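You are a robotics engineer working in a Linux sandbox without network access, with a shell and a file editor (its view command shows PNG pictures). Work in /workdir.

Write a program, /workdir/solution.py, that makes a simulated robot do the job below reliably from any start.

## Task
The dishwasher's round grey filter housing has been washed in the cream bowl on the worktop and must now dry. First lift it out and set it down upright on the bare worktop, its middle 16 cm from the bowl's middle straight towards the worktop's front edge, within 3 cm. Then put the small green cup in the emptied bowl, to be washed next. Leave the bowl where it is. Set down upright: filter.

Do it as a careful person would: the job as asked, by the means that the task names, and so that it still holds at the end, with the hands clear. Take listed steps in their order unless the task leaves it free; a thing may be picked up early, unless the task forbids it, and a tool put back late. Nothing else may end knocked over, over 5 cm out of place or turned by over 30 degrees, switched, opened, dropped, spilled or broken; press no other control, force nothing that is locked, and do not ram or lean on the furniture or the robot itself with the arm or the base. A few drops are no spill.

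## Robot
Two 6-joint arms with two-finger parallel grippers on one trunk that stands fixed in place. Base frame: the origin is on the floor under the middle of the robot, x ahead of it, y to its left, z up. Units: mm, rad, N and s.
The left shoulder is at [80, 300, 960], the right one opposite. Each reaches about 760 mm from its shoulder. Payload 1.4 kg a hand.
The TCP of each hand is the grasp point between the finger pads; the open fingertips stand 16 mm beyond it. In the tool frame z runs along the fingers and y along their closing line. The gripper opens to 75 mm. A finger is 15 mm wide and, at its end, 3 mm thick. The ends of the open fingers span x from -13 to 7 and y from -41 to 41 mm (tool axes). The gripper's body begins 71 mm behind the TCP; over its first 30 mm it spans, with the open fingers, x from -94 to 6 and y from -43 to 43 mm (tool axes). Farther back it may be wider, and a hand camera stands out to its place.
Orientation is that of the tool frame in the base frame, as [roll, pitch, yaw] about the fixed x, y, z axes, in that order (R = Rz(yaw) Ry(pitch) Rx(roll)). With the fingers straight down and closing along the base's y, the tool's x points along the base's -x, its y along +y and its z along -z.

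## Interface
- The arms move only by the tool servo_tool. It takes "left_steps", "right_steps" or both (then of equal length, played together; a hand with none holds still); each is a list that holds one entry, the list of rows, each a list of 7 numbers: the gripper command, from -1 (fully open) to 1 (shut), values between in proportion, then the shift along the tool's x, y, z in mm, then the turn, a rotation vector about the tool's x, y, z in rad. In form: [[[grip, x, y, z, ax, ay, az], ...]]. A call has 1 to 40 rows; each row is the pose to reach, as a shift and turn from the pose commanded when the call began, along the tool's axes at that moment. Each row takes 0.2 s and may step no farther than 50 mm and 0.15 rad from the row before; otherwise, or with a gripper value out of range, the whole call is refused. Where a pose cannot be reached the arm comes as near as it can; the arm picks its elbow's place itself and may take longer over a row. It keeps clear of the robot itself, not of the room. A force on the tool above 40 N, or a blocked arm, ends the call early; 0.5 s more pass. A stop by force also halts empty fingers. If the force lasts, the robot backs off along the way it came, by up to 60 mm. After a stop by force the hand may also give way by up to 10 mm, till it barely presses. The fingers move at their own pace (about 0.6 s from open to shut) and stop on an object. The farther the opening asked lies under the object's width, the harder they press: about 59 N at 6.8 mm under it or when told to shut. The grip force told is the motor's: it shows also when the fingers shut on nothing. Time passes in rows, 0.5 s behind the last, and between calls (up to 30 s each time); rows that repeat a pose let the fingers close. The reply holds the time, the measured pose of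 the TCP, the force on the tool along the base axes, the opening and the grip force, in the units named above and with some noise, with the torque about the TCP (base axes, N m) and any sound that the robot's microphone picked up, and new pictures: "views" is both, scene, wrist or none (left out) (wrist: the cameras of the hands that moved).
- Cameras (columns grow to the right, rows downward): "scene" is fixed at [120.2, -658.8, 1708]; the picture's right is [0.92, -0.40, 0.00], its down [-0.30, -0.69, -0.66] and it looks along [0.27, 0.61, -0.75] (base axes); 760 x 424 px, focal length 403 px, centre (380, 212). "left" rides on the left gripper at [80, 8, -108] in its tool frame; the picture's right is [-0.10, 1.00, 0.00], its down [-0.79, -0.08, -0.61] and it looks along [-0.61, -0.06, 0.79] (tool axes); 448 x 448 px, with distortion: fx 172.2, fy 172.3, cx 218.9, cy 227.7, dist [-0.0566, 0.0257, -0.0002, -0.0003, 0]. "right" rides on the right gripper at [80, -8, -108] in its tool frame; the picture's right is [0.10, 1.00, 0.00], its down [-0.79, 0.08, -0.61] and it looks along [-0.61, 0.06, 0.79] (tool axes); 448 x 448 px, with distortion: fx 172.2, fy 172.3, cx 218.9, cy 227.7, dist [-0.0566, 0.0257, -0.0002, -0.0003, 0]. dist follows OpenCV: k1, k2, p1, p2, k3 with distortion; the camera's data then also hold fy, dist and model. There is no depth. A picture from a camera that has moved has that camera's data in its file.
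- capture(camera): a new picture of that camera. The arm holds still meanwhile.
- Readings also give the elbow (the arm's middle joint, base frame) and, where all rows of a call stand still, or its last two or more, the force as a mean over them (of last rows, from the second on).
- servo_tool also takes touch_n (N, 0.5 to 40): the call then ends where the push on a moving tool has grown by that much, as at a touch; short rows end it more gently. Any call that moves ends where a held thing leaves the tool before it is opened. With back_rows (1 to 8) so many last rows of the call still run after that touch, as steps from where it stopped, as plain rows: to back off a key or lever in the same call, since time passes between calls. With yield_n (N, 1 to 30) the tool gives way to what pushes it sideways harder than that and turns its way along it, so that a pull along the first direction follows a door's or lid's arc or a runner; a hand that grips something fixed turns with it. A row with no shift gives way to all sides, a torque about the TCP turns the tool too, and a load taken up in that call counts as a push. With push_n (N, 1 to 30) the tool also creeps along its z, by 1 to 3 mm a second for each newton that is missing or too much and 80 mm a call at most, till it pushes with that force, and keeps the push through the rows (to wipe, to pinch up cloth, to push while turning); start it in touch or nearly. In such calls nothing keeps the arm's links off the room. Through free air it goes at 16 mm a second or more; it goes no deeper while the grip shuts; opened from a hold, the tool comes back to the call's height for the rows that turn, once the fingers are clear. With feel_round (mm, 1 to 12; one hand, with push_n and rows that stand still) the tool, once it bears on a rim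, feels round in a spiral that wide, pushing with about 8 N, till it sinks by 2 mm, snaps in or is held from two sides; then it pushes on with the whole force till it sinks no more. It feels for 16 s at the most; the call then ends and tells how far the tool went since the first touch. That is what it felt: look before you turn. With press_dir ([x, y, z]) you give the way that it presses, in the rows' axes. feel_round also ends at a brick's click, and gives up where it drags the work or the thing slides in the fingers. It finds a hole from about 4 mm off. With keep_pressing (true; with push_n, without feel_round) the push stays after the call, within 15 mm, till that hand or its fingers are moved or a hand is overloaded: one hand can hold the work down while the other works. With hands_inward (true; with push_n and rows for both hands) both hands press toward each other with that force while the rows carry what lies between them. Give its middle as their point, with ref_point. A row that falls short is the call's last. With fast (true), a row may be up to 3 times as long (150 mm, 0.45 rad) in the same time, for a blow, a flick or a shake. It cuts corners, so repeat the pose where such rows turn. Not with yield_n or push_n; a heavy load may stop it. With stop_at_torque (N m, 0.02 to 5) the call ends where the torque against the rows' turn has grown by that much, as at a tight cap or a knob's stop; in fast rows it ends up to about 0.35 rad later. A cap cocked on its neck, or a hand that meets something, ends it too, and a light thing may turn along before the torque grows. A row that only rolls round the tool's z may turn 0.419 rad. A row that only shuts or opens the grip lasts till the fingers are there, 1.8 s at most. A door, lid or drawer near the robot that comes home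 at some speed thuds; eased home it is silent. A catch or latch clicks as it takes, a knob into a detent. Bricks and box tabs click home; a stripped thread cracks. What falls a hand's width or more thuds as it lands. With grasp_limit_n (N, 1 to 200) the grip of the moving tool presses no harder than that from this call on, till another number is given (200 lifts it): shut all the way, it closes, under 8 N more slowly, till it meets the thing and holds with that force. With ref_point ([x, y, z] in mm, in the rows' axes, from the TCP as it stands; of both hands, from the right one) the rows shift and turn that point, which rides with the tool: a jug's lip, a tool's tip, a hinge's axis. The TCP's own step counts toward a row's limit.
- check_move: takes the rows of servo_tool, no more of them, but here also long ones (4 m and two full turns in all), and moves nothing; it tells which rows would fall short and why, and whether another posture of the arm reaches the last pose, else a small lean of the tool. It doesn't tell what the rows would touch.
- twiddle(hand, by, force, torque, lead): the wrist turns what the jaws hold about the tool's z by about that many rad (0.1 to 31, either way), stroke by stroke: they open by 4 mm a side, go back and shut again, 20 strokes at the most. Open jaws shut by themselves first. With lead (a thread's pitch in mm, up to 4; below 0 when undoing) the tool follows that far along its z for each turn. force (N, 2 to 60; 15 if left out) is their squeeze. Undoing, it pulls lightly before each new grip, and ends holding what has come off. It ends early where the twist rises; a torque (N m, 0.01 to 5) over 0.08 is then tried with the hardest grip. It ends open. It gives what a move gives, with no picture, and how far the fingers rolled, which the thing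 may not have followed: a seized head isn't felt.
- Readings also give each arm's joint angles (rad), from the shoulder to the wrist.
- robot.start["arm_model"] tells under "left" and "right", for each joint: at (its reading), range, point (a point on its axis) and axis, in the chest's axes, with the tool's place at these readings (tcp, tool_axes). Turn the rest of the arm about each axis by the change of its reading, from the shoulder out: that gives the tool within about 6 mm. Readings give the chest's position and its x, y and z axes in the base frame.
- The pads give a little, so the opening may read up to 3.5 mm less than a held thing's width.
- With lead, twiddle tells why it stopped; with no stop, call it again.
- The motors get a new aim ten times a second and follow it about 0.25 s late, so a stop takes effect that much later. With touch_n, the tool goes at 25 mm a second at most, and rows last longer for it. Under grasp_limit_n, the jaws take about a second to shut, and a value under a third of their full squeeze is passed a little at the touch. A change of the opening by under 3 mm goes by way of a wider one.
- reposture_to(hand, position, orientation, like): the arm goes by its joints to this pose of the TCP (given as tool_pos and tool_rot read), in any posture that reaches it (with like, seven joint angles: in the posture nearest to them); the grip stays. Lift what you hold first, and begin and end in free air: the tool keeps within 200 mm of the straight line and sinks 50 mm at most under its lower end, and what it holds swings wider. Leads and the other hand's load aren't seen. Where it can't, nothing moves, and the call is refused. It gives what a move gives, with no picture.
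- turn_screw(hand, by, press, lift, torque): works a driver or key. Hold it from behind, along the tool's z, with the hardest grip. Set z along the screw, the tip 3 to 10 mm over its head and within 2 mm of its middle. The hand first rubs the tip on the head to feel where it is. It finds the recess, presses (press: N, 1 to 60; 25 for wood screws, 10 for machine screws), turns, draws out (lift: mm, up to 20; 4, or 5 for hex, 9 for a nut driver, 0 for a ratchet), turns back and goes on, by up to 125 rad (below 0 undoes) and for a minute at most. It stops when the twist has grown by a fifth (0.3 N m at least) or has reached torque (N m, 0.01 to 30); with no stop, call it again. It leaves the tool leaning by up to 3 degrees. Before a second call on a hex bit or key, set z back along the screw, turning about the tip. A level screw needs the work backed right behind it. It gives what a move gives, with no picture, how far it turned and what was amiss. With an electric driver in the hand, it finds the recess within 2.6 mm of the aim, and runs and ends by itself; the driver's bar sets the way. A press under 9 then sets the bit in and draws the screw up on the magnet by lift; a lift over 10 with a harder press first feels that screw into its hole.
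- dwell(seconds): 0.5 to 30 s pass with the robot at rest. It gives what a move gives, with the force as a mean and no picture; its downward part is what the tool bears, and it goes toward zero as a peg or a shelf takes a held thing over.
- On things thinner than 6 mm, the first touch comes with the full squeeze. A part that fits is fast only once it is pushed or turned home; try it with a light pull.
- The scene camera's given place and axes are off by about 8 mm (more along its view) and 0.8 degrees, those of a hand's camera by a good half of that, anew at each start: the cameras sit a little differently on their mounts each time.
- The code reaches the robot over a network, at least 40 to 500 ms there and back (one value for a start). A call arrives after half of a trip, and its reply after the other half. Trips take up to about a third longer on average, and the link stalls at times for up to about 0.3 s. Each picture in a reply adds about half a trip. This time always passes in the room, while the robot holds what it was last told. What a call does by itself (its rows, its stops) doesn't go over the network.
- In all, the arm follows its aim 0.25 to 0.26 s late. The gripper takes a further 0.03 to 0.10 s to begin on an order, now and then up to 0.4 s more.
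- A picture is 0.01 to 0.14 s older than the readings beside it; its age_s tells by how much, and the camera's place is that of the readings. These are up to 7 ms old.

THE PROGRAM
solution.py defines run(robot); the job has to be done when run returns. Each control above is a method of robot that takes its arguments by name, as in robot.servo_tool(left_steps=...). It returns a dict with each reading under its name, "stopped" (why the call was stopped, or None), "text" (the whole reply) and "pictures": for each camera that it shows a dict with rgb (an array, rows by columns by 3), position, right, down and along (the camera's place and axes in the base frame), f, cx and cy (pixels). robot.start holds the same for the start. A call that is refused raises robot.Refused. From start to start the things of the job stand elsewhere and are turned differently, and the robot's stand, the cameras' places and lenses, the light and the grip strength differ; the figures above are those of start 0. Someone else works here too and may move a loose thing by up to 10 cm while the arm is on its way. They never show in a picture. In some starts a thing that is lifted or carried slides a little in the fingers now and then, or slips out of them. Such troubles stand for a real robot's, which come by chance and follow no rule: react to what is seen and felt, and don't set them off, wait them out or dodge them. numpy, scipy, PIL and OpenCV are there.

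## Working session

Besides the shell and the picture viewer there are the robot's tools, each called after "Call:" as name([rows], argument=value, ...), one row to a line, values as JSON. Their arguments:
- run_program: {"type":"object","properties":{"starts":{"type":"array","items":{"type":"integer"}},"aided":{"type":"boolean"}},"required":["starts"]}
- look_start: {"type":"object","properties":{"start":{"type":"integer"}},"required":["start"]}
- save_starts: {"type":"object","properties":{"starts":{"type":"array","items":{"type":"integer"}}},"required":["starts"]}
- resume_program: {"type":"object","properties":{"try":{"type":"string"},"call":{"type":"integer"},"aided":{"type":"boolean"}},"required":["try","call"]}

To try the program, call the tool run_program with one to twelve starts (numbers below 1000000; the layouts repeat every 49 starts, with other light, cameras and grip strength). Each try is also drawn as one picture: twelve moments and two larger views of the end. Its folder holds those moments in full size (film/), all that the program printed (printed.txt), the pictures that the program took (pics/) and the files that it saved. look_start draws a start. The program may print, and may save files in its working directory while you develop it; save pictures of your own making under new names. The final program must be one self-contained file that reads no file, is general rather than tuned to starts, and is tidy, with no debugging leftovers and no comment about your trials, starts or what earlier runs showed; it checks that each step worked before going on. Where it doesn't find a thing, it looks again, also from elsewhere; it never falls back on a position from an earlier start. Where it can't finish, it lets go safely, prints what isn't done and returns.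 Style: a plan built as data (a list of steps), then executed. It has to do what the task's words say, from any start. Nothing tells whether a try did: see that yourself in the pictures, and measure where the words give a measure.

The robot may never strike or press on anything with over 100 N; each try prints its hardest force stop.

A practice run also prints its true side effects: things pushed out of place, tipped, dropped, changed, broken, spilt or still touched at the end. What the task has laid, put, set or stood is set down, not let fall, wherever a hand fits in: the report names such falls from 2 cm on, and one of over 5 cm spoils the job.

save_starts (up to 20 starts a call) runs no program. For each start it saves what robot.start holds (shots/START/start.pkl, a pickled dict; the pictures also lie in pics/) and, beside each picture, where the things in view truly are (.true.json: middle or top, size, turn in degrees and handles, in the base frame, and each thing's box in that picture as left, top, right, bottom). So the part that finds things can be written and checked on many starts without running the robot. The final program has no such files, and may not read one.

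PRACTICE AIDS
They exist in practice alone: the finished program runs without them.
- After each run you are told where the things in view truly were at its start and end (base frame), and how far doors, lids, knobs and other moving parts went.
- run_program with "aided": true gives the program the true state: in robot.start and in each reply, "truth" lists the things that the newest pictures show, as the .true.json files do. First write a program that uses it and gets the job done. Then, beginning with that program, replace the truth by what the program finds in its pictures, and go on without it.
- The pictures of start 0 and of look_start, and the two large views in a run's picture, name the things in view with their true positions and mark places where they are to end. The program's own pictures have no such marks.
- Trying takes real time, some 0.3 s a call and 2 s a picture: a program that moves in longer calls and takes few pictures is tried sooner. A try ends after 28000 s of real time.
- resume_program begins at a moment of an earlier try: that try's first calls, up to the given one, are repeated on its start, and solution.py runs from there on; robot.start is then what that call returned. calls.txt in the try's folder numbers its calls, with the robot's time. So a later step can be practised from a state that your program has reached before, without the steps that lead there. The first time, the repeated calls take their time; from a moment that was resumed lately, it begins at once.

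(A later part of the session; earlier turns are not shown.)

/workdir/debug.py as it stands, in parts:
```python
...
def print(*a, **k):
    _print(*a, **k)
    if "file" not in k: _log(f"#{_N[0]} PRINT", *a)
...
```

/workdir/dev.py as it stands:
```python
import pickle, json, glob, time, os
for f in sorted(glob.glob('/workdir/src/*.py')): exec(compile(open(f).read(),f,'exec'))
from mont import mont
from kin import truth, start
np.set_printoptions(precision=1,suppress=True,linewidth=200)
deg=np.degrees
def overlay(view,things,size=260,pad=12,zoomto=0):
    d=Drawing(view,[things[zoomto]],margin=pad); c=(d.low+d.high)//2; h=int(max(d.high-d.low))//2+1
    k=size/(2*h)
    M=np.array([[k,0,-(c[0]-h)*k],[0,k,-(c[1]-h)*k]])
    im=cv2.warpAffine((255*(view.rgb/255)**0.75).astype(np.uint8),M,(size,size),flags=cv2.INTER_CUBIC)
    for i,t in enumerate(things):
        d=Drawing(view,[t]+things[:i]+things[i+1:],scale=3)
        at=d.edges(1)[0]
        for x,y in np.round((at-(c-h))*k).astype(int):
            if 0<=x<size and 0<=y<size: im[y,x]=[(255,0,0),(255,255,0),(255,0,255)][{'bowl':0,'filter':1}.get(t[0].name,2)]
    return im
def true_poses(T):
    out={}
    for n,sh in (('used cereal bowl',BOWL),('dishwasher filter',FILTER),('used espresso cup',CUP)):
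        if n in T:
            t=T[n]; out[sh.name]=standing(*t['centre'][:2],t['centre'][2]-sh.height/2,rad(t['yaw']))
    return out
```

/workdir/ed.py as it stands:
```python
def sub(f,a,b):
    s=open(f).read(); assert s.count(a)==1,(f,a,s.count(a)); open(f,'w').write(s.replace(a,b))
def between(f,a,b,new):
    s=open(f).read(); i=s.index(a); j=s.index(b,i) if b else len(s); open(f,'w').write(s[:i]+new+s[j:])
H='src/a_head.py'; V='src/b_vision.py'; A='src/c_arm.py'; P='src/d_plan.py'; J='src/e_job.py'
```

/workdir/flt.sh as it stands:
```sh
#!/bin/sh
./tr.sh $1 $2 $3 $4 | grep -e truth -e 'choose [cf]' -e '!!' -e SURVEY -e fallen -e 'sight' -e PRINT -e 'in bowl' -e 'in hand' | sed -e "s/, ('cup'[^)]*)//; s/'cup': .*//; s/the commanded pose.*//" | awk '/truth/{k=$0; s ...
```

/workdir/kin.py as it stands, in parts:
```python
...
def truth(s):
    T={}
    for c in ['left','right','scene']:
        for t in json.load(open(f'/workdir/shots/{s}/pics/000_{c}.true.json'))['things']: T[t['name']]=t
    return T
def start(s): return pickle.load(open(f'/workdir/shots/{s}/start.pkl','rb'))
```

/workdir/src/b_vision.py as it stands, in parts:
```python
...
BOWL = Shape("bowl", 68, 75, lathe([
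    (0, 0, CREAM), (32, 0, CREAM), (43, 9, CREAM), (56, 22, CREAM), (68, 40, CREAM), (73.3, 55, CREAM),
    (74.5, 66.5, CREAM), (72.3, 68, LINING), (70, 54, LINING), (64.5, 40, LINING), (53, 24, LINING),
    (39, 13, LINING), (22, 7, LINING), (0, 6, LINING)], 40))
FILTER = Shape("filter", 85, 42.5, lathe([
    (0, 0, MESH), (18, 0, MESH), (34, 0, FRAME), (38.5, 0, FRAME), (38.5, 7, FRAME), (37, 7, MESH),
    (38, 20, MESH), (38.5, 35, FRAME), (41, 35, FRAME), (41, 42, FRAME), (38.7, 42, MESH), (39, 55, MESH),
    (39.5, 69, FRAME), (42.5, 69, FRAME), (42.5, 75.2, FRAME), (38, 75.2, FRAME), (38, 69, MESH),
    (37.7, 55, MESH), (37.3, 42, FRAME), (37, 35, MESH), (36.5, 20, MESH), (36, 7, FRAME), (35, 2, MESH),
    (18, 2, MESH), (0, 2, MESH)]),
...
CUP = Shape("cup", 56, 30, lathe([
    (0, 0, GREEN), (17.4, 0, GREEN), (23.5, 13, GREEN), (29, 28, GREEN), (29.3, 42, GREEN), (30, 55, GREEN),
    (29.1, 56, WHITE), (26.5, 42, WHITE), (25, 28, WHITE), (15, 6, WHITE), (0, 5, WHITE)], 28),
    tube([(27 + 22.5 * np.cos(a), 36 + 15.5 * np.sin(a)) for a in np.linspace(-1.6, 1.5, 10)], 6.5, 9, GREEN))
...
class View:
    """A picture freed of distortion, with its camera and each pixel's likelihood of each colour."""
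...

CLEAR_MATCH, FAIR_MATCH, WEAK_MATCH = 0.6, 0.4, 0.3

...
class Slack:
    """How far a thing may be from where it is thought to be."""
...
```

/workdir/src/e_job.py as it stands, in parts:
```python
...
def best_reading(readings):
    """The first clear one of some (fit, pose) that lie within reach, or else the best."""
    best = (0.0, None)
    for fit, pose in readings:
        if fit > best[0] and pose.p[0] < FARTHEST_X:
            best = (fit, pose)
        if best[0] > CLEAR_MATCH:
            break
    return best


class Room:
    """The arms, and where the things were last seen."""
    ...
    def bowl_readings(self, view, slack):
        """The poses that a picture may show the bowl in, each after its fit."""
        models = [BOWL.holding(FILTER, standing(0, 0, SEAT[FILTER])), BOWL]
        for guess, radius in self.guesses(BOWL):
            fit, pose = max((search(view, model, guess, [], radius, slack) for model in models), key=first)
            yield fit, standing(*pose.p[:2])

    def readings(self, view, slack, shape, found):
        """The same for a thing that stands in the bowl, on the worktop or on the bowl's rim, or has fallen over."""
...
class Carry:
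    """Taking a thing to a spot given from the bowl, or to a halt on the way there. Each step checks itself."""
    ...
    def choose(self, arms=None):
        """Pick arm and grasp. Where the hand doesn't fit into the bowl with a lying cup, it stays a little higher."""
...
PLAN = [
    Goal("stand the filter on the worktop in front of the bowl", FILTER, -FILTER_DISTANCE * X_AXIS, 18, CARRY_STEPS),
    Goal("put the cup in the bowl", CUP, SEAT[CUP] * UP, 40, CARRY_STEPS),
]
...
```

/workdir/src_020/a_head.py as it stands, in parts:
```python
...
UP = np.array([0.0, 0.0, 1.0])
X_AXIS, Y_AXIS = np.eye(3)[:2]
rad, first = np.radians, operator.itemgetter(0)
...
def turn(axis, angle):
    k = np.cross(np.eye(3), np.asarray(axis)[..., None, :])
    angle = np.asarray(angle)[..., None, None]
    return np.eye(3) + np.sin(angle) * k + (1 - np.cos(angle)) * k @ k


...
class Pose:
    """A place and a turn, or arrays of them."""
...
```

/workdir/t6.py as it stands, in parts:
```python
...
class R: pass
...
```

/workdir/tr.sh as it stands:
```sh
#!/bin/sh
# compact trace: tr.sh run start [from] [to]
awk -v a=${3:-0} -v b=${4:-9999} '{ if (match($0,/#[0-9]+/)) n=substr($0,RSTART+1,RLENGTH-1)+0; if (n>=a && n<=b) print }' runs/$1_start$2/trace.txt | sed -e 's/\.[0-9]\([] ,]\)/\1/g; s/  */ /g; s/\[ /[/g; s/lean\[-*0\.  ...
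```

Call:
run_program(starts=[0,3,1,6,13,35], aided=true)

```text
start 0: the program ran to its end; ended at 535 s after 166 calls; force stops 0; side effects: sump/cap tipped; sump/cap on the floor; picture: runs/023_start0/film.png
truly, at the start (base frame, mm): dishwasher filter middle [585.0, 50.0, 968.0], turned -90.0 degrees; kitchen unit worktop top [689.0, 183.0, 910.0], turned -90.0 degrees; used espresso cup middle [550.0, -202.0, 938.0], turned -85.0 degrees; used cereal bowl middle [585.0, 50.0, 944.0], turned -90.0 degrees; dishwasher start button middle [349.0, -370.0, 828.0], slid to -0.0 (shut 0.0, open 3.0); dishwasher program button middle [349.0, -250.0, 828.0], slid to -0.0 (shut 0.0, open 3.0); dishwasher power button middle [349.0, -40.0, 828.0], slid to -0.0 (shut 0.0, open 3.0); used mug middle [500.0, 652.0, 957.0], turned -90.0 degrees; cutlery drawer middle [601.0, 454.0, 751.0], slid to 0.0 (shut 0.0, open 420.0)
truly, at the end (base frame, mm): kitchen unit worktop top [689.0, 183.0, 910.0], turned -90.0 degrees; used espresso cup middle [550.0, -202.0, 938.0], turned -85.0 degrees; used cereal bowl middle [585.0, 50.0, 944.0], turned -90.0 degrees; dishwasher start button middle [349.0, -370.0, 828.0], slid to -0.0 (shut 0.0, open 3.0); dishwasher program button middle [349.0, -250.0, 828.0], slid to -0.0 (shut 0.0, open 3.0); dishwasher power button middle [349.0, -40.0, 828.0], slid to -0.0 (shut 0.0, open 3.0)
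truly, parts that move: dishwasher start button slides from 0 (shut) to 3 (open) mm: -0 at the start, -0 to -0 on the way, -0 at the end; dishwasher program button slides from 0 (shut) to 3 (open) mm: -0 at the start, -0 to -0 on the way, -0 at the end; dishwasher power button slides from 0 (shut) to 3 (open) mm: -0 at the start, -0 to -0 on the way, -0 at the end; cutlery drawer slides from 0 (shut) to 420 (open) mm: 0 at the start, 0 to 0 on the way, 0 at the end
Setback: practice tip
Setback: no hand can take the filter to its place
Setback: no hand can take the filter to its place
Setback: the filter isn't in the left hand's picture
Setback: the left arm stopped short: out of reach
Setback: the filter isn't in the right hand's picture
Setback: the left arm stopped short: out of reach
Setback: the left arm stopped short: out of reach
Not done: stand the filter on the worktop in front of the bowl
Not done: put the cup in the bowl

start 3: the program ran to its end; ended at 166 s after 86 calls; force stops 0; side effects: sump/cap tipped; picture: runs/023_start3/film.png
truly, at the start (base frame, mm): dishwasher filter middle [620.0, 159.0, 968.0], turned -90.0 degrees; kitchen unit worktop top [689.0, 233.0, 910.0], turned -90.0 degrees; used espresso cup middle [400.0, -200.0, 938.0], turned 156.0 degrees; used cereal bowl middle [620.0, 159.0, 944.0], turned -90.0 degrees; dishwasher start button middle [349.0, -320.0, 828.0], slid to -0.0 (shut 0.0, open 3.0); dishwasher program button middle [349.0, -200.0, 828.0], slid to -0.0 (shut 0.0, open 3.0); dishwasher power button middle [349.0, 10.0, 828.0], slid to -0.0 (shut 0.0, open 3.0)
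truly, at the end (base frame, mm): dishwasher filter middle [630.0, 158.0, 966.0], turned -86.0 degrees; kitchen unit worktop top [689.0, 233.0, 910.0], turned -90.0 degrees; used espresso cup middle [400.0, -200.0, 938.0], turned 156.0 degrees; used cereal bowl middle [620.0, 159.0, 944.0], turned -90.0 degrees; dishwasher start button middle [349.0, -320.0, 828.0], slid to -0.0 (shut 0.0, open 3.0); dishwasher program button middle [349.0, -200.0, 828.0], slid to -0.0 (shut 0.0, open 3.0)
truly, parts that move: dishwasher start button slides from 0 (shut) to 3 (open) mm: -0 at the start, -0 to -0 on the way, -0 at the end; dishwasher program button slides from 0 (shut) to 3 (open) mm: -0 at the start, -0 to -0 on the way, -0 at the end; dishwasher power button slides from 0 (shut) to 3 (open) mm: -0 at the start, -0 to -0 on the way, -0 at the end
Setback: practice tip
Setback: no hand can take the filter to its place
Setback: no hand can take the filter to its place
Setback: no hand can take the filter to its place
Setback: no hand can take the filter to its place
Setback: no hand can take the filter to its place
Setback: no hand can take the filter to its place
Setback: no hand can take the filter to its place
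Setback: no hand can take the filter to its place
Setback: no hand can take the filter to its place
Setback: no hand can take the filter to its place
Setback: no hand can take the filter to its place
Not done: stand the filter on the worktop in front of the bowl
Not done: put the cup in the bowl

start 1: the program ran to its end; ended at 183 s after 100 calls; force stops 0; side effects: none; picture: runs/023_start1/film.png
truly, at the start (base frame, mm): dishwasher filter middle [546.0, 150.0, 968.0], turned -90.0 degrees; kitchen unit worktop top [689.0, 283.0, 910.0], turned -90.0 degrees; used espresso cup middle [533.0, -144.0, 938.0], turned 172.0 degrees; used cereal bowl middle [546.0, 150.0, 944.0], turned -90.0 degrees; dishwasher start button middle [349.0, -270.0, 828.0], slid to -0.0 (shut 0.0, open 3.0); dishwasher power button middle [349.0, 60.0, 828.0], slid to -0.0 (shut 0.0, open 3.0); dishwasher program button middle [349.0, -150.0, 828.0], slid to -0.0 (shut 0.0, open 3.0); tall beer glass middle [685.0, -440.0, 1032.0], turned -90.0 degrees
truly, at the end (base frame, mm): dishwasher filter middle [400.0, 151.0, 954.0], turned -92.0 degrees; kitchen unit worktop top [689.0, 283.0, 910.0], turned -90.0 degrees; used espresso cup middle [537.0, 164.0, 946.0], turned 170.0 degrees; used cereal bowl middle [546.0, 150.0, 944.0], turned -90.0 degrees; dishwasher start button middle [349.0, -270.0, 828.0], slid to -0.0 (shut 0.0, open 3.0); used mug middle [500.0, 752.0, 957.0], turned -90.0 degrees
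truly, parts that move: dishwasher start button slides from 0 (shut) to 3 (open) mm: -0 at the start, -0 to -0 on the way, -0 at the end; dishwasher power button slides from 0 (shut) to 3 (open) mm: -0 at the start, -0 to -0 on the way, -0 at the end; dishwasher program button slides from 0 (shut) to 3 (open) mm: -0 at the start, -0 to -0 on the way, -0 at the end
Setback: the left arm stopped short: stopped in row 11 (left hand): the held thing left the tool; the commanded pose is now the measured one
Done.

start 6: the program ran to its end; ended at 113 s after 43 calls; force stops 0; side effects: sump/cap tipped; sump/cap was dropped, not set down; picture: runs/023_start6/film.png
truly, at the start (base frame, mm): dishwasher filter middle [670.0, 142.0, 968.0], turned -90.0 degrees; kitchen unit worktop top [739.0, 333.0, 910.0], turned -90.0 degrees; used espresso cup middle [604.0, -41.0, 938.0], turned -177.0 degrees; used cereal bowl middle [670.0, 142.0, 944.0], turned -90.0 degrees; dishwasher start button middle [399.0, -220.0, 828.0], slid to -0.0 (shut 0.0, open 3.0); dishwasher power button middle [399.0, 110.0, 828.0], slid to -0.0 (shut 0.0, open 3.0); dishwasher program button middle [399.0, -100.0, 828.0], slid to -0.0 (shut 0.0, open 3.0); used teaspoon middle [715.0, -160.0, 917.0], turned -82.0 degrees; kitchen unit cupboard door middle [429.0, -502.0, 510.0], turned to 0.0 degrees (shut 0.0, open 94.0)
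truly, at the end (base frame, mm): dishwasher filter middle [236.0, -312.0, 41.0], turned 24.0 degrees; kitchen unit worktop top [739.0, 333.0, 910.0], turned -90.0 degrees; used espresso cup middle [604.0, -41.0, 938.0], turned -177.0 degrees; used cereal bowl middle [670.0, 142.0, 944.0], turned -90.0 degrees; dishwasher start button middle [399.0, -220.0, 828.0], slid to -0.0 (shut 0.0, open 3.0); dishwasher power button middle [399.0, 110.0, 828.0], slid to -0.0 (shut 0.0, open 3.0); dishwasher program button middle [399.0, -100.0, 828.0], slid to -0.0 (shut 0.0, open 3.0)
truly, parts that move: dishwasher start button slides from 0 (shut) to 3 (open) mm: -0 at the start, -0 to -0 on the way, -0 at the end; dishwasher power button slides from 0 (shut) to 3 (open) mm: -0 at the start, -0 to -0 on the way, -0 at the end; dishwasher program button slides from 0 (shut) to 3 (open) mm: -0 at the start, -0 to -0 on the way, -0 at the end; kitchen unit cupboard door turns from 0 (shut) to 94 (open) degrees: 0 at the start, 0 to 0 on the way, 0 at the end
Setback: practice tip
Setback: not found: filter
Not done: stand the filter on the worktop in front of the bowl
Not done: put the cup in the bowl

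start 13: the program ran to its end; ended at 269 s after 121 calls; force stops 0; side effects: none; picture: runs/023_start13/film.png
truly, at the start (base frame, mm): dishwasher filter middle [632.0, 200.0, 968.0], turned -90.0 degrees; kitchen unit worktop top [739.0, 333.0, 910.0], turned -90.0 degrees; used espresso cup middle [446.0, -168.0, 938.0], turned -147.0 degrees; used cereal bowl middle [632.0, 200.0, 944.0], turned -90.0 degrees; dishwasher power button middle [399.0, 110.0, 828.0], slid to -0.0 (shut 0.0, open 3.0); dishwasher program button middle [399.0, -100.0, 828.0], slid to -0.0 (shut 0.0, open 3.0); used teaspoon middle [715.0, -160.0, 917.0], turned -82.0 degrees; kitchen unit cupboard door middle [429.0, -502.0, 510.0], turned to 0.0 degrees (shut 0.0, open 94.0)
truly, at the end (base frame, mm): dishwasher filter middle [477.0, 197.0, 954.0], turned 49.0 degrees; kitchen unit worktop top [739.0, 333.0, 910.0], turned -90.0 degrees; used espresso cup middle [631.0, 196.0, 946.0], turned -96.0 degrees; used cereal bowl middle [632.0, 200.0, 944.0], turned -90.0 degrees; dishwasher start button middle [399.0, -220.0, 828.0], slid to -0.0 (shut 0.0, open 3.0)
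truly, parts that move: dishwasher power button slides from 0 (shut) to 3 (open) mm: -0 at the start, -0 to -0 on the way, -0 at the end; dishwasher program button slides from 0 (shut) to 3 (open) mm: -0 at the start, -0 to -0 on the way, -0 at the end; kitchen unit cupboard door turns from 0 (shut) to 94 (open) degrees: 0 at the start, 0 to 0 on the way, 0 at the end; dishwasher start button slides from 0 (shut) to 3 (open) mm: -0 at the start, -0 to -0 on the way, -0 at the end
Setback: practice tip
Setback: the filter has been moved
Done.

start 35: the program ran to its end; ended at 764 s after 334 calls; force stops 0; side effects: sump/cap tipped; sump/cap was dropped, not set down; picture: runs/023_start35/film.png
truly, at the start (base frame, mm): dishwasher filter middle [652.0, 150.0, 968.0], turned -90.0 degrees; used espresso cup middle [448.0, -92.0, 938.0], turned -13.0 degrees; used cereal bowl middle [652.0, 150.0, 944.0], turned -90.0 degrees; dishwasher start button middle [349.0, -270.0, 828.0], slid to -0.0 (shut 0.0, open 3.0); dishwasher power button middle [349.0, 60.0, 828.0], slid to -0.0 (shut 0.0, open 3.0); dishwasher program button middle [349.0, -150.0, 828.0], slid to -0.0 (shut 0.0, open 3.0); tall beer glass middle [685.0, -440.0, 1032.0], turned -90.0 degrees
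truly, at the end (base frame, mm): dishwasher filter middle [527.0, 134.0, 951.0], turned -79.0 degrees; kitchen unit worktop top [689.0, 283.0, 910.0], turned -90.0 degrees; used espresso cup middle [448.0, -92.0, 938.0], turned -13.0 degrees; used cereal bowl middle [652.0, 150.0, 944.0], turned -90.0 degrees; dishwasher start button middle [349.0, -270.0, 828.0], slid to -0.0 (shut 0.0, open 3.0); used mug middle [500.0, 752.0, 957.0], turned -90.0 degrees; tall beer glass middle [685.0, -440.0, 1032.0], turned -90.0 degrees
truly, parts that move: dishwasher start button slides from 0 (shut) to 3 (open) mm: -0 at the start, -0 to -0 on the way, -0 at the end; dishwasher power button slides from 0 (shut) to 3 (open) mm: -0 at the start, -0 to -0 on the way, -0 at the end; dishwasher program button slides from 0 (shut) to 3 (open) mm: -0 at the start, -0 to -0 on the way, -0 at the end
Setback: practice tip
Setback: something is in the left hand's way
Setback: something is in the right hand's way
Setback: something is in the left hand's way
Setback: something is in the left hand's way
Setback: something is in the right hand's way
Setback: something is in the left hand's way
Setback: something is in the left hand's way
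Setback: the filter isn't found twice in one place
Setback: something is in the left hand's way
Setback: something is in the right hand's way
Setback: something is in the left hand's way
Not done: stand the filter on the worktop in front of the bowl
Not done: put the cup in the bowl
```

```bash
cd /workdir; ./flt.sh 023 0 20 125 | cut -c1-135; echo; ./flt.sh 023 35 20 90| cut -c1-135; echo; ./flt.sh 023 6 20 32| cut -c1-135; echo;  ./flt.sh 023 3 20 40| cut -c1-135
```

```text
 #21 !! None ['clock: 42.9', 'heard: thud']
#21 PRINT Setback: practice tip
 #22 !! None ['clock: 44.3', 'heard: thud']
 #28 truth [('filter', [297, 397, 41], 51, 166), ('bowl', [585, 50, 944], -90, 0)]
 #28 fallen filter fit 0.24 [610 103 945] lean[69. 43] yaw26
 #28 fallen filter fit 0.30 [263 -340 950] lean[-44 77. ] yaw119
 #28 fallen filter fit 0.22 [643 62 962] lean[1 -84] yaw-85
 #33 fallen filter fit 0.44 [513. -30 946] lean[40 -72. ] yaw-67
 #33 fallen filter fit 0.46 [442 -65 952] lean[-43 78] yaw119
 #33 fallen filter fit 0.20 [654 58 952] lean[3 -69] yaw-73
 #34 fallen filter fit 0.05 [710 60 957] lean[-6 -87] yaw-94
 #34 fallen filter fit 0.40 [832. -269 942] lean[-75 -39] yaw-152
 #34 fallen filter fit 0.06 [624 27 947] lean[-25 -43] yaw-120
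 #35 fallen filter fit 0.24 [663. -50 950] lean[76 41. ] yaw24
 #35 fallen filter fit 0.27 [835 -20 933] lean[44 -75] yaw-66
 #35 fallen filter fit 0.04 [642. 41 968. ] lean[-2 -88] yaw-91
 #40 fallen filter fit 0.55 [417 107 949] lean[-40 75] yaw111
 #40 fallen filter fit 0.36 [319 -72 946] lean[-35 74] yaw133
 #40 fallen filter fit 0.22 [591 91 948] lean[54 36] yaw13
#44 SURVEY {'bowl': '[608. 36 910. ]  yaw0', 
#44 PRINT Setback: no hand can take the filter to its place
 #47 truth [('cup', [550, -202, 938], -85, 0), ('bowl', [585, 50, 944], -90, 0)]
 #47 fallen filter fit 0.46 [297 295 948] lean[85 -4. ] yaw1
 #47 fallen filter fit 0.27 [258 -310 950. ] lean[-7 87] yaw93
 #47 fallen filter fit 0.19 [606 86 953] lean[64 31] yaw14
 #52 truth [('filter', [297, 397, 41], 51, 166), ('bowl', [585, 50, 944], -90, 0)]
 #52 fallen filter fit 0.52 [415. 10 950] lean[-9 88] yaw94
 #52 fallen filter fit 0.46 [358 -199 946] lean[-82 9] yaw-179
 #52 fallen filter fit 0.23 [602 84 963] lean[73 44] yaw29
#56 SURVEY {'bowl': '[608 37. 910. ]  yaw0', 
#56 PRINT Setback: no hand can take the filter to its place
 #59 truth [('cup', [550, -202, 938], -85, 0), ('bowl', [585, 50, 944], -90, 0)]
 #59 fallen filter fit 0.33 [304 -191. 952] lean[-91 -10. ] yaw-173
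 #59 fallen filter fit 0.27 [265 -345 950] lean[-43 77] yaw118
 #59 fallen filter fit 0.21 [601 91 949] lean[58 31] yaw10
 #64 truth [('filter', [297, 397, 41], 51, 166), ('bowl', [585, 50, 944], -90, 0)]
 #64 fallen filter fit 0.44 [493 -46 955] lean[-93 -0] yaw178
 #64 fallen filter fit 0.46 [502 -56. 947. ] lean[-76. -34] yaw-155
 #64 fallen filter fit 0.22 [607 37 926] lean[-19 6] yaw151
 #65 fallen filter fit 0.07 [287. 142 945] lean[88 -4] yaw-6
 #65 fallen filter fit 0.34 [907 282 958] lean[88 -1] yaw-9
 #65 fallen filter fit 0.04 [580 48 938] lean[22 40] yaw54
 #66 fallen filter fit 0.03 [529 83 951] lean[76 44] yaw30
 #66 fallen filter fit 0.25 [815 -65. 940] lean[-86 5] yaw-178
 #66 fallen filter fit 0.02 [574 15 955] lean[-37 61] yaw133
 #71 fallen filter fit 0.44 [322 -73 948] lean[-39 75] yaw130
 #71 fallen filter fit 0.44 [392 -38 948] lean[47 -73. ] yaw-58
 #71 fallen filter fit 0.22 [605 39 926] lean[-16 8] yaw152
 #72 fallen filter fit 0.36 [240 -40 961] lean[90 -3] yaw-2
 #72 fallen filter fit 0.49 [237 -115 968. ] lean[-94 -0] yaw167
 #72 fallen filter fit 0.02 [556. 51 957] lean[0 68] yaw90
#76 SURVEY {'bowl': '[608. 36 910. ]  yaw0', 
 choose filter left cost 0.24 az-108 t46 r214 -> az-36 t51 r188 place [448. 36 910. ]  yaw110
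#80 PRINT Setback: the filter isn't in the left hand's picture
 #86 fallen filter fit 0.35 [203. -238. 949] lean[-43 75] yaw112
 #86 fallen filter fit 0.33 [262. -340 950] lean[-38 80. ] yaw114
 #86 fallen filter fit 0.22 [607 84. 963] lean[75 40] yaw26
 #91 fallen filter fit 0.29 [300. -74. 946] lean[-83 2. ] yaw177
 #91 fallen filter fit 0.44 [443 -63 952] lean[-44 79] yaw122
 #91 fallen filter fit 0.24 [606. 84 963] lean[76 40] yaw26
 #92 fallen filter fit 0.00 [344 -1 943] lean[88 -5] yaw-5
 #92 fallen filter fit 0.48 [903 192 953] lean[-77 43] yaw151
 #92 fallen filter fit 0.09 [624 58 950] lean[60 36] yaw26
 #93 fallen filter fit 0.06 [239 -185 938] lean[-92 -8] yaw-121
 #93 fallen filter fit 0.31 [781 -9. 942] lean[72 42] yaw24
 #93 fallen filter fit 0.02 [568 42 953] lean[3 71] yaw92
 #98 fallen filter fit 0.36 [391 -40 951. ] lean[45. -77] yaw-60
 #98 fallen filter fit 0.45 [319 -74 946] lean[-36 74] yaw136
 #98 fallen filter fit 0.23 [601 89 951] lean[60 30] yaw11
 #99 fallen filter fit 0.48 [246 -57 951] lean[87 -5] yaw-7
 #99 fallen filter fit 0.45 [237 -115 969. ] lean[-95 1] yaw-34
 #99 fallen filter fit 0.03 [616 67 941] lean[45 1. ] yaw-15
 #100 fallen filter fit 0.54 [221 28 953] lean[-73 -19] yaw-153
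 #100 fallen filter fit 0.30 [688 198 958] lean[-78 42] yaw153
 #100 fallen filter fit 0.08 [595 38 947] lean[-35 58] yaw131
#104 SURVEY {'bowl': '[608 36 910. ]  yaw0', 
 choose filter left cost 0.19 az-49 t31 r281 -> az-29 t48 r170 place [448 36 910. ]  yaw120
 #107 !! None ['clock: 339.5', "left hand out of reach, approached as far as the arm can: row 17 (row 17: the arm would meet the robot'
#107 PRINT Setback: the left arm stopped short: out of reach
 #109 !! None ['clock: 341.9', "left hand out of reach, approached as far as the arm can: row 4 (row 4: the arm would meet the robot's 
 #113 fallen filter fit 0.46 [147 -64 948] lean[38 76] yaw60
 #113 fallen filter fit 0.27 [278 -386 949] lean[-77 38] yaw167
 #113 fallen filter fit 0.20 [607 36 927] lean[-16 8] yaw144
 #118 fallen filter fit 0.28 [273 -69 948] lean[-41. 76.] yaw118
 #118 fallen filter fit 0.46 [331 -169 948] lean[-2 85] yaw12
 #118 fallen filter fit 0.22 [563 62 968] lean[4 92] yaw89
 #119 fallen filter fit 0.11 [287. 191 949] lean[90 5] yaw5
 #119 fallen filter fit 0.39 [858 -122. 942] lean[66 51] yaw36
 #119 fallen filter fit 0.10 [610. 66 953] lean[61. 34] yaw28
 #120 fallen filter fit 0.05 [231 -185 950] lean[-93 -6] yaw-113
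 #120 fallen filter fit 0.24 [782 -8 949] lean[73 41] yaw23
 #120 fallen filter fit 0.02 [588 27 934] lean[-20 39] yaw139
 #125 fallen filter fit 0.43 [393 -41 949] lean[46 -74] yaw-59
 #125 fallen filter fit 0.43 [392 -43 951] lean[43 -78] yaw-61
 #125 fallen filter fit 0.23 [563. 59 971] lean[-3 96] yaw96

#24 PRINT Setback: practice tip
 #31 truth [('filter', [390, 143, 951], -85, 166), ('bowl', [652, 150, 944], -90, 0)]
#33 SURVEY {'bowl': '[633 176 910. ]  yaw0', 'filter': '[366 178 910. ]  yaw34', 
 choose filter left cost 0.07 az-15 t32 r161 -> az-19 t32 r78 place [473 176 910. ]  yaw30
 #37 sight filter moved False shift [-25 24 18. ] twist [-1 -2 -0. ] [366 178 910. ]  yaw59
 choose filter left cost 0.06 az-8 t27 r168 -> az-17 t27 r83 place [473 176 910. ]  yaw50
 #40 sight filter moved False shift [-20 19 15] twist [0. 0 -0. ] [366 178 910. ]  yaw59
 #43 sight filter moved False shift [-24. 21 16. ] twist [0 0 -0. ] [366 178 910. ]  yaw59
#49 PRINT Setback: something is in the left hand's way
 #55 truth [('filter', [420, 132, 951], -84, 166), ('bowl', [652, 150, 944], -90, 0)]
#57 SURVEY {'bowl': '[633 176 910. ]  yaw0', 'filter': '[396 166 910. ]  yaw39', 
 choose filter right cost 0.12 az59 t54 r82 -> az40 t54 r37 place [473 176 910. ]  yaw20
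 #61 sight filter moved False shift [-4 24 -29. ] twist [0 8 0. ] [396 166 910. ]  yaw101
 choose filter right cost 0.11 az70 t48 r86 -> az59 t48 r41 place [473 176 910. ]  yaw90
 #64 sight filter moved False shift [7 22 -26] twist [-0 15. -0] [396 166 910. ]  yaw94
 #67 sight filter moved False shift [3 24 -23] twist [-1 16 -0] [396 166 910. ]  yaw94
 #70 sight filter moved False shift [-0 26 -24] twist [-2 17 -0] [396 166 910. ]  yaw94
 #72 sight filter moved False shift [-3. 25 -24] twist [-1 18 -0] [396 166 910. ]  yaw94
#75 PRINT Setback: something is in the right hand's way
 #81 truth [('filter', [422, 133, 951], -84, 166), ('bowl', [652, 150, 944], -90, 0)]
#83 SURVEY {'bowl': '[633 177. 910. ]  yaw0', 'filter': '[397 166 910. ]  yaw9', 
 choose filter left cost 0.18 az-10 t54 r247 -> az-20 t54 r192 place [473 177. 910. ]  yaw0
 #87 sight filter moved False shift [-31. 30 16] twist [-4 -3 -0. ] [397 166 910. ]  yaw94
 choose filter left cost 0.16 az-55 t48 r186 -> az-29 t48 r146 place [473 177. 910. ]  yaw120
 #90 sight filter moved False shift [-10 42 15] twist [-9. 4. 0] [397 166 910. ]  yaw114
 choose filter left cost 0.10 az-50 t53 r226 -> az-34 t53 r189 place [473 177. 910. ]  yaw130

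#22 PRINT Setback: practice tip
 #23 !! None ['clock: 44.6', 'heard: thud']
 #29 truth [('filter', [236, -312, 41], 24, 87), ('bowl', [670, 142, 944], -90, 0)]
 #29 fallen filter fit 0.09 [603 80 952] lean[77 43] yaw28
 #29 fallen filter fit 0.34 [378. 382 948] lean[-1 -86] yaw-89
 #29 fallen filter fit 0.04 [662 127. 938] lean[-42 19] yaw157

#22 PRINT Setback: practice tip
 #29 truth [('filter', [630, 158, 966], -86, 75), ('bowl', [620, 159, 944], -90, 0)]
 #29 fallen filter fit 0.78 [615 157 950] lean[-5 84] yaw110
#31 SURVEY {'bowl': '[631 164 910. ]  yaw0', 'filter': '[615 157 950] lean[-5 84] yaw110', 
#31 PRINT Setback: no hand can take the filter to its place
 #34 fallen filter fit 0.79 [615. 158 950] lean[-3 83] yaw112
#36 SURVEY {'bowl': '[631 164 910. ]  yaw0', 'filter': '[615. 158 950] lean[-3 83] yaw112', 
#36 PRINT Setback: no hand can take the filter to its place
 #39 fallen filter fit 0.79 [614 157 951] lean[-5. 84] yaw110
```

```bash
cd /workdir; ./tr.sh 023 1 17 40 | grep -v -e 'search' -e mount -e 'best read' -e 'reach err' | sed -e "s/, ('cup'[^)]*)//; s/'cup': .*//; s/cmd-read.* w/w/" | cut -c1-150 | head -32; echo; ./flt.sh 023 13 20 70| cut -c1-135; grep -h "left the tool" runs/0*/printed.txt runs/0*/trace.txt 2>/dev/null | grep -c PRINT; for f in runs/0*/trace.txt; do awk -v f=$f '/choose (filter|cup)/{w=$2} /PRINT.*(left the tool|in the fingers)/{match($0,/row [0-9]+/); printf "%s %s %s; ", substr(f,6,11), w, substr($0,RSTART,RLENGTH)}' $f; done
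```

```text
 #17 l t30 at [541 143 1007] w6 F[-1, -0, 1]
#17 STEP bring
 #18 !! stopped in row 11 (left hand): the held thing left the tool; the commanded pose is now the measured one ['clock: 34.3', 'stopped in row 11 (le
#18 PRINT Setback: the left arm stopped short: stopped in row 11 (left hand): the held thing left the tool; the commanded pose is now the measured one
#18 STEP note_failure
#18 STEP put_back
 #19 l t35 at [474 151 1124] w0 F[-2, 1, -2]
#19 STEP free_hand
 #20 l t36 at [475. 152 1125. ] w23 F[-1, 0, -0]
 #21 l t39 at [452 160 1146] w23 F[0, 0, -1]
 #21 withdrawn w23, end err [-0 -2 -32] from [475. 152 1125. ]
 #22 l t45 at [246. 450. 1070.] w23 F[1, 1, 1]
 #25 truth [('filter', [546, 149, 967], -84, 9), ('bowl', [546, 150, 944], -90, 0)]
#27 SURVEY {'bowl': '[543 140 910. ]  yaw0', 'filter': '[544 142 924. ]  yaw-84', 
#27 STEP choose
 choose filter left cost 0.07 az-34 t32 r65 -> az-31 t32 r178 place [383 140 910. ]  yaw-80
#27 STEP look_from_above
 #28 l t52 at [245. 451 1067] w75 F[-1, -1, -1]
 #29 l t58 at [510 160 1091] w75 F[-3, 1, -2]
 #30 l t59 at [513 158. 1094] w75 F[-4, 1, -4]
 #31 truth [('filter', [546, 149, 967], -84, 9), ('bowl', [546, 150, 944], -90, 0)]
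 #31 in bowl fit 0.77 p0.74
 #31 sight filter moved False shift [0 -5 -26] twist [2 4 0] [538 138 923] lean[-2 7. ] yaw-84
 choose filter left cost 0.07 az-29 t39 r93 -> az-30 t44 r234 place [383 140 910. ]  yaw-90
#31 STEP close_in
 #32 l t63 at [514. 154 1091] w24 F[1, -0, 2]
 #33 l t65 at [523 157 1060. ] w24 F[4, -2, 2]
 #34 truth [('filter', [546, 149, 967], -84, 9), ('bowl', [546, 150, 944], -90, 0)]
 #34 in bowl fit 0.74 p0.67
 #34 sight filter moved False shift [1 -6 -26] twist [1 4 0] [537 138. 924] lean[-3 8. ] yaw-82
 #35 l t68 at [531 151 1031] w24 F[0, 1, 1]
 #36 l t69 at [531 152 1030] w24 F[3, -0, 0]

#23 PRINT Setback: practice tip
 #30 truth [('filter', [394, 200, 950], -89, 88), ('bowl', [632, 200, 944], -90, 0)]
#32 SURVEY {'bowl': '[630 211 910. ]  yaw0', 'filter': '[396 194 910. ]  yaw84', 
 choose filter left cost 0.07 az-33 t22 r151 -> az-27 t22 r107 place [470 211 910. ]  yaw90
 #36 sight filter moved False shift [-6 -11 14] twist [2 5 0] [396 194 910. ]  yaw92
 choose filter left cost 0.06 az-21 t27 r202 -> az-13 t27 r150 place [470 211 910. ]  yaw100
 #39 sight filter moved True shift [-10 -11 22] twist [2 3 0] [380 173. 910. ]  yaw92
#39 PRINT Setback: the filter has been moved
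 #45 fallen filter fit 0.86 [431 209 950] lean[4 -87] yaw-87
#47 SURVEY {'bowl': '[630 211 910. ]  yaw0', 'filter': '[431 209 950] lean[4 -87] yaw-87', 
 choose filter left cost 1.23 az-9 t43 r319 -> az-16 t46 r221 place [470 211 910. ]  yaw60
 #51 sight filter moved False shift [1 0 -8] twist [2 3 0] [431 209 949] lean[5 -86] yaw-87
 choose filter left cost 1.16 az-8 t42 r292 -> az-26 t46 r198 place [470 211 910. ]  yaw50
 #54 sight filter moved False shift [-2 8 -7] twist [2 3 0] [431 208 950] lean[2 -87] yaw-88
 #56 sight filter moved False shift [-1 7 -9] twist [2 3 0] [431 208 950] lean[3 -87] yaw-88
 #62 truth [('filter', [461, 206, 1020], 53, 10), ('bowl', [632, 200, 944], -90, 0)]
 #62 in hand [4 27 28] planned [4 27 28] turn [0. -0 0] [465 216 977] lean[1. -9] yaw55
15
013_start1/ filter row 9; 014_start11 cup row 9; 014_start12 cup row 12; 015_start12 cup row 10; 016_start12 cup row 9; 016_start12 cup row 9; 017_start14 cup row 12; 017_start14 cup row 12; 017_start20 cup row 10; 017_start9/ cup row 9; 017_start9/ cup row 10; 017_start9/ cup row 10; 018_start16 cup row 9; 018_start9/ cup row 8; 023_start1/ filter row 11; 
```

```bash
cd /workdir; grep -h "best reading" runs/023_start13/trace.txt | sed -n 4,9p | cut -c1-100; grep -h "search filter" runs/023_start13/trace.txt | grep -e '#36' -e '#39' | cut -c1-80;  grep -h "best reading" runs/023_start35/trace.txt | sed -n 4,9p| cut -c1-100;  grep -h "search filter" runs/023_start35/trace.txt | grep -e '#37' -e '#40' -e '#43' | cut -c1-80
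cat > t14.py <<'EOF'
from t6 import *
def one(s):
    rng=np.random.default_rng(s); r=R(); r.start=start(s%37); room=Room(r); room.overview=View(r.start['pictures']['scene']); T=true_poses(truth(s%37))
    az=s%12*30; spin=rng.uniform(0,180); Rm=turn(UP,rad(az))@turn(Y_AXIS,rad(77))@turn(UP,rad(spin))
    mid=T['bowl'].p+(0,0,54)+8*Rm[:,2]*(1,1,0)
    room.poses={BOWL:T['bowl'],FILTER:Pose(mid-Rm@FILTER.middle,Rm),CUP:T['cup']}
    c=Carry(room,FILTER,PLAN[0].offset)
    try: c.choose(); return az,round(float(c.move.cost),1)
    except Setback: return az,None
if __name__=='__main__':
    with Pool(2) as P: res=P.map(one,range(72))
    for az in range(0,360,30): print(az,[o for a,o in res if a==az])
EOF
export OMP_NUM_THREADS=1 OPENBLAS_NUM_THREADS=1; timeout 570 python t14.py
```

```text
  #30 best reading 1.00 [630.4 211.2 910. ] lean[0. 0.] yaw0
  #30 best reading 0.62 [396.9 194.2 910. ] lean[0. 0.] yaw84
  #30 best reading 0.92 [ 454.6 -153.7  910. ] lean[0. 0.] yaw-143
  #45 best reading 1.00 [630.4 211.6 910. ] lean[0. 0.] yaw0
  #45 best reading 0.78 [431.8 209.3 950.6] lean[  4.6 -87.4] yaw-87
  #45 best reading 0.91 [ 454.6 -153.5  910. ] lean[0. 0.] yaw-146
  #36 search filter r45 fit 0.47 d[ 13.   17.5 -28.4] [410.7 207.4 881.8] lean[-
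  #36 search filter r130 fit 0.46 d[-8.2 35.2 13.1] [390.1 228.2 923.2] lean[-1.
  #39 search filter r20 fit 0.48 d[-16.6 -21.2  -7.6] [378.7 172.9 902.4] lean[-
  #39 search filter r130 fit 0.47 d[-16.7 -21.4  -7.6] [378.3 172.8 902.4] lean[
  #31 best reading 0.90 [633.5 176.9 910. ] lean[0. 0.] yaw0
  #31 best reading 0.74 [366.4 178.3 910. ] lean[0. 0.] yaw34
  #31 best reading 0.82 [418.6 -64.7 910. ] lean[0. 0.] yaw-15
  #55 best reading 0.90 [633.4 176.7 910. ] lean[0. 0.] yaw0
  #55 best reading 0.79 [396.7 166.3 910. ] lean[0. 0.] yaw39
  #55 best reading 0.81 [419.8 -64.7 910. ] lean[0. 0.] yaw-15
  #37 search filter r45 fit 0.90 d[ 4.5 -3.8  1.3] [372.8 173.3 911.4] lean[-1.6
  #40 search filter r20 fit 0.90 d[-0.5  3.   3.1] [368.  180.3 913.2] lean[-1.3
  #43 search filter r20 fit 0.88 d[ 3.4 -2.2 -0.2] [369.8 175.7 909.8] lean[-0.5
0 [None, None, None, None, None, None]
30 [None, None, None, None, None, None]
60 [None, None, 2.0, 2.0, None, 2.5]
90 [2.1, 2.5, 1.9, 2.0, 2.8, 1.7]
120 [1.2, 1.5, 1.6, 1.4, 2.1, 1.1]
150 [1.7, 1.6, 1.0, 1.0, 0.8, 1.1]
180 [1.4, 1.5, 1.4, 1.8, 1.4, 1.2]
210 [1.8, 1.7, 1.6, 1.6, 1.8, 1.6]
240 [1.9, 1.8, 1.8, 2.3, 1.9, 1.9]
270 [None, None, 2.8, 2.0, None, 3.0]
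300 [None, None, None, None, None, None]
330 [None, None, None, None, None, None]
```

```bash
cd /workdir; cat > e5.py <<'EOF'
from ed import *
sub(V,'CLEAR_MATCH, FAIR_MATCH, WEAK_MATCH = 0.6, 0.4, 0.3','SURE_MATCH, CLEAR_MATCH, FAIR_MATCH, WEAK_MATCH = 0.75, 0.6, 0.4, 0.3')
sub(J,'''"""The first clear one of some''','''"""The first sure one of some''')
sub(J,'''        if best[0] > CLEAR_MATCH:
            break
    return best''','''        if best[0] > SURE_MATCH:
            break
    return best''')
EOF
python e5.py; export OMP_NUM_THREADS=1 OPENBLAS_NUM_THREADS=1; timeout 570 python t6.py $(seq 0 39) $(seq 49 88) | tr ';' '\n' | grep -e NO -e ' e[0-9]' -e ' l[0-9]' -e BAD -e '[0-9]s' -e '0\.[0-5]' | tr '\n' ';'; echo; timeout 400 python t6.py runs/019_start{0,3,19} runs/017_start{36,14,20} runs/023_start{13,3,1} runs/020_start{28,31,34,23}
```

```text
 7 b0.71 f0.58 c0.89; 14 b0.97 f0.91 c NONE0.20 ([478.0, -234.0, 938.0], 0, 0); 16 b0.88 f0.78 c0.87 e19; 28 b0.72 f0.73 c0.77 7s; 29 b0.94 f0.87 c NONE0.22 ([501.0, -205.0, 938.0], 0, 0); 35 b0.97 f0.84 c0.74 6s; 36 b0.67 f0.66 c0.78 6s; 64 b0.87 f0.56 c0.87; 85 b1.00 f0.95 c0.75 7s;
019_start0 #3 b0.78 f0.86 c0.84 | #29 b0.56 f0.87 c0.89 | #68 b0.72 f NONE0.22 ([367.0, -76.0, 44.0], 101.0, 0) c0.88 7s
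019_start3 #3 b0.79 f0.80 c0.88 | #30 b0.62 f0.87 c0.87 | #57 b0.93 f0.87 l86/87 c0.87 | #93 b0.92 f1.00 c0.87 | #131 b0.83 f0.99 c1.00
019_start19 #3 b0.90 f0.90 c0.65 | #30 b0.93 f0.77 e19 l84/79 c0.67 10s
017_start36 #3 b0.67 f0.68 c0.69 12s | #47 b0.65 f1.00 c0.67 9s | #85 b0.65 f1.00 c0.74 10s | #125 b0.63 f1.00 c1.00
017_start14 #3 b0.92 f0.94 c0.50 | #43 b0.94 f1.00 c0.77 | #66 b0.94 f0.99 c0.94 | #159 b0.94 f1.00 c0.94 | #186 b0.94 f0.99 c0.92 l66/67
017_start20 #3 b0.75 f0.75 c0.89 | #39 b0.87 f0.98 c0.89 | #61 b0.85 f0.99 c0.89 | #98 b0.75 f0.99 c1.00
023_start13 #3 b0.91 f0.95 c0.91 | #30 b1.00 f0.79 l88/88 c0.92 | #81 b1.00 f1.00 c0.91 | #119 b1.00 f0.98 c1.00
023_start3 #3 b0.80 f0.79 c0.86 | #29 b0.71 f0.74 l85/75 c0.87 11s
023_start1 #3 b0.99 f0.89 c0.89 | #25 b0.99 f0.78 c0.86 | #61 b0.98 f1.00 c0.88 | #98 b1.00 f1.00 c1.00
020_start28 #3 b0.70 f0.76 c0.74 10s | #37 b0.63 f0.94 c0.76 | #72 b0.58 f0.92 c1.00
020_start31 #3 b0.77 f0.83 c0.76 | #38 b0.75 f0.96 c0.75 19s | #76 b0.69 f0.98 c1.00
020_start34 #3 b0.96 f0.92 c0.75 | #40 b1.00 f0.98 c0.85 | #82 b1.00 f1.00 c1.00
020_start23 #3 b0.83 f0.61 c0.86 12s | #39 b0.88 f1.00 c0.85 | #77 b0.87 f1.00 c1.00
```

```bash
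cd /workdir; cat > t15.py <<'EOF'
from t6 import *
def one(s):
    r=R(); r.start=start(s); room=Room(r); v=View(r.start['pictures']['scene']); sl=Slack(40,5,rad(1),np.inf)
    fit,b=best_reading(room.bowl_readings(v,sl)); found={BOWL:b}; out=[]
    for sh in (FILTER,CUP):
        rs=list(room.readings(v,sl,sh,found)); up=max((x for x in rs if x[1].lean<.2),key=first); fa=max([x[0]+.08 for x in rs if x[1].lean>=.2]+[0])
        found[sh]=up[1]; out.append((round(fa-up[0],2),round(up[0],2),s))
    return out
if __name__=='__main__':
    with Pool(2) as P: res=P.map(one,[*range(40),*range(49,89)])
    for k in (0,1): print([tuple(map(float,x)) for x in sorted((r[k] for r in res),reverse=True)[:8]])
EOF
export OMP_NUM_THREADS=1 OPENBLAS_NUM_THREADS=1; timeout 575 python t15.py
```

```text
[(0.14, 0.78, 16.0), (0.09, 0.87, 67.0), (0.08, 0.89, 83.0), (0.08, 0.81, 86.0), (0.07, 0.88, 0.0), (0.07, 0.87, 29.0), (0.07, 0.85, 73.0), (0.06, 0.87, 9.0)]
[(-0.06, 0.83, 75.0), (-0.06, 0.77, 80.0), (-0.08, 0.82, 28.0), (-0.09, 0.2, 14.0), (-0.11, 0.9, 69.0), (-0.11, 0.9, 59.0), (-0.11, 0.82, 56.0), (-0.11, 0.8, 2.0)]
```

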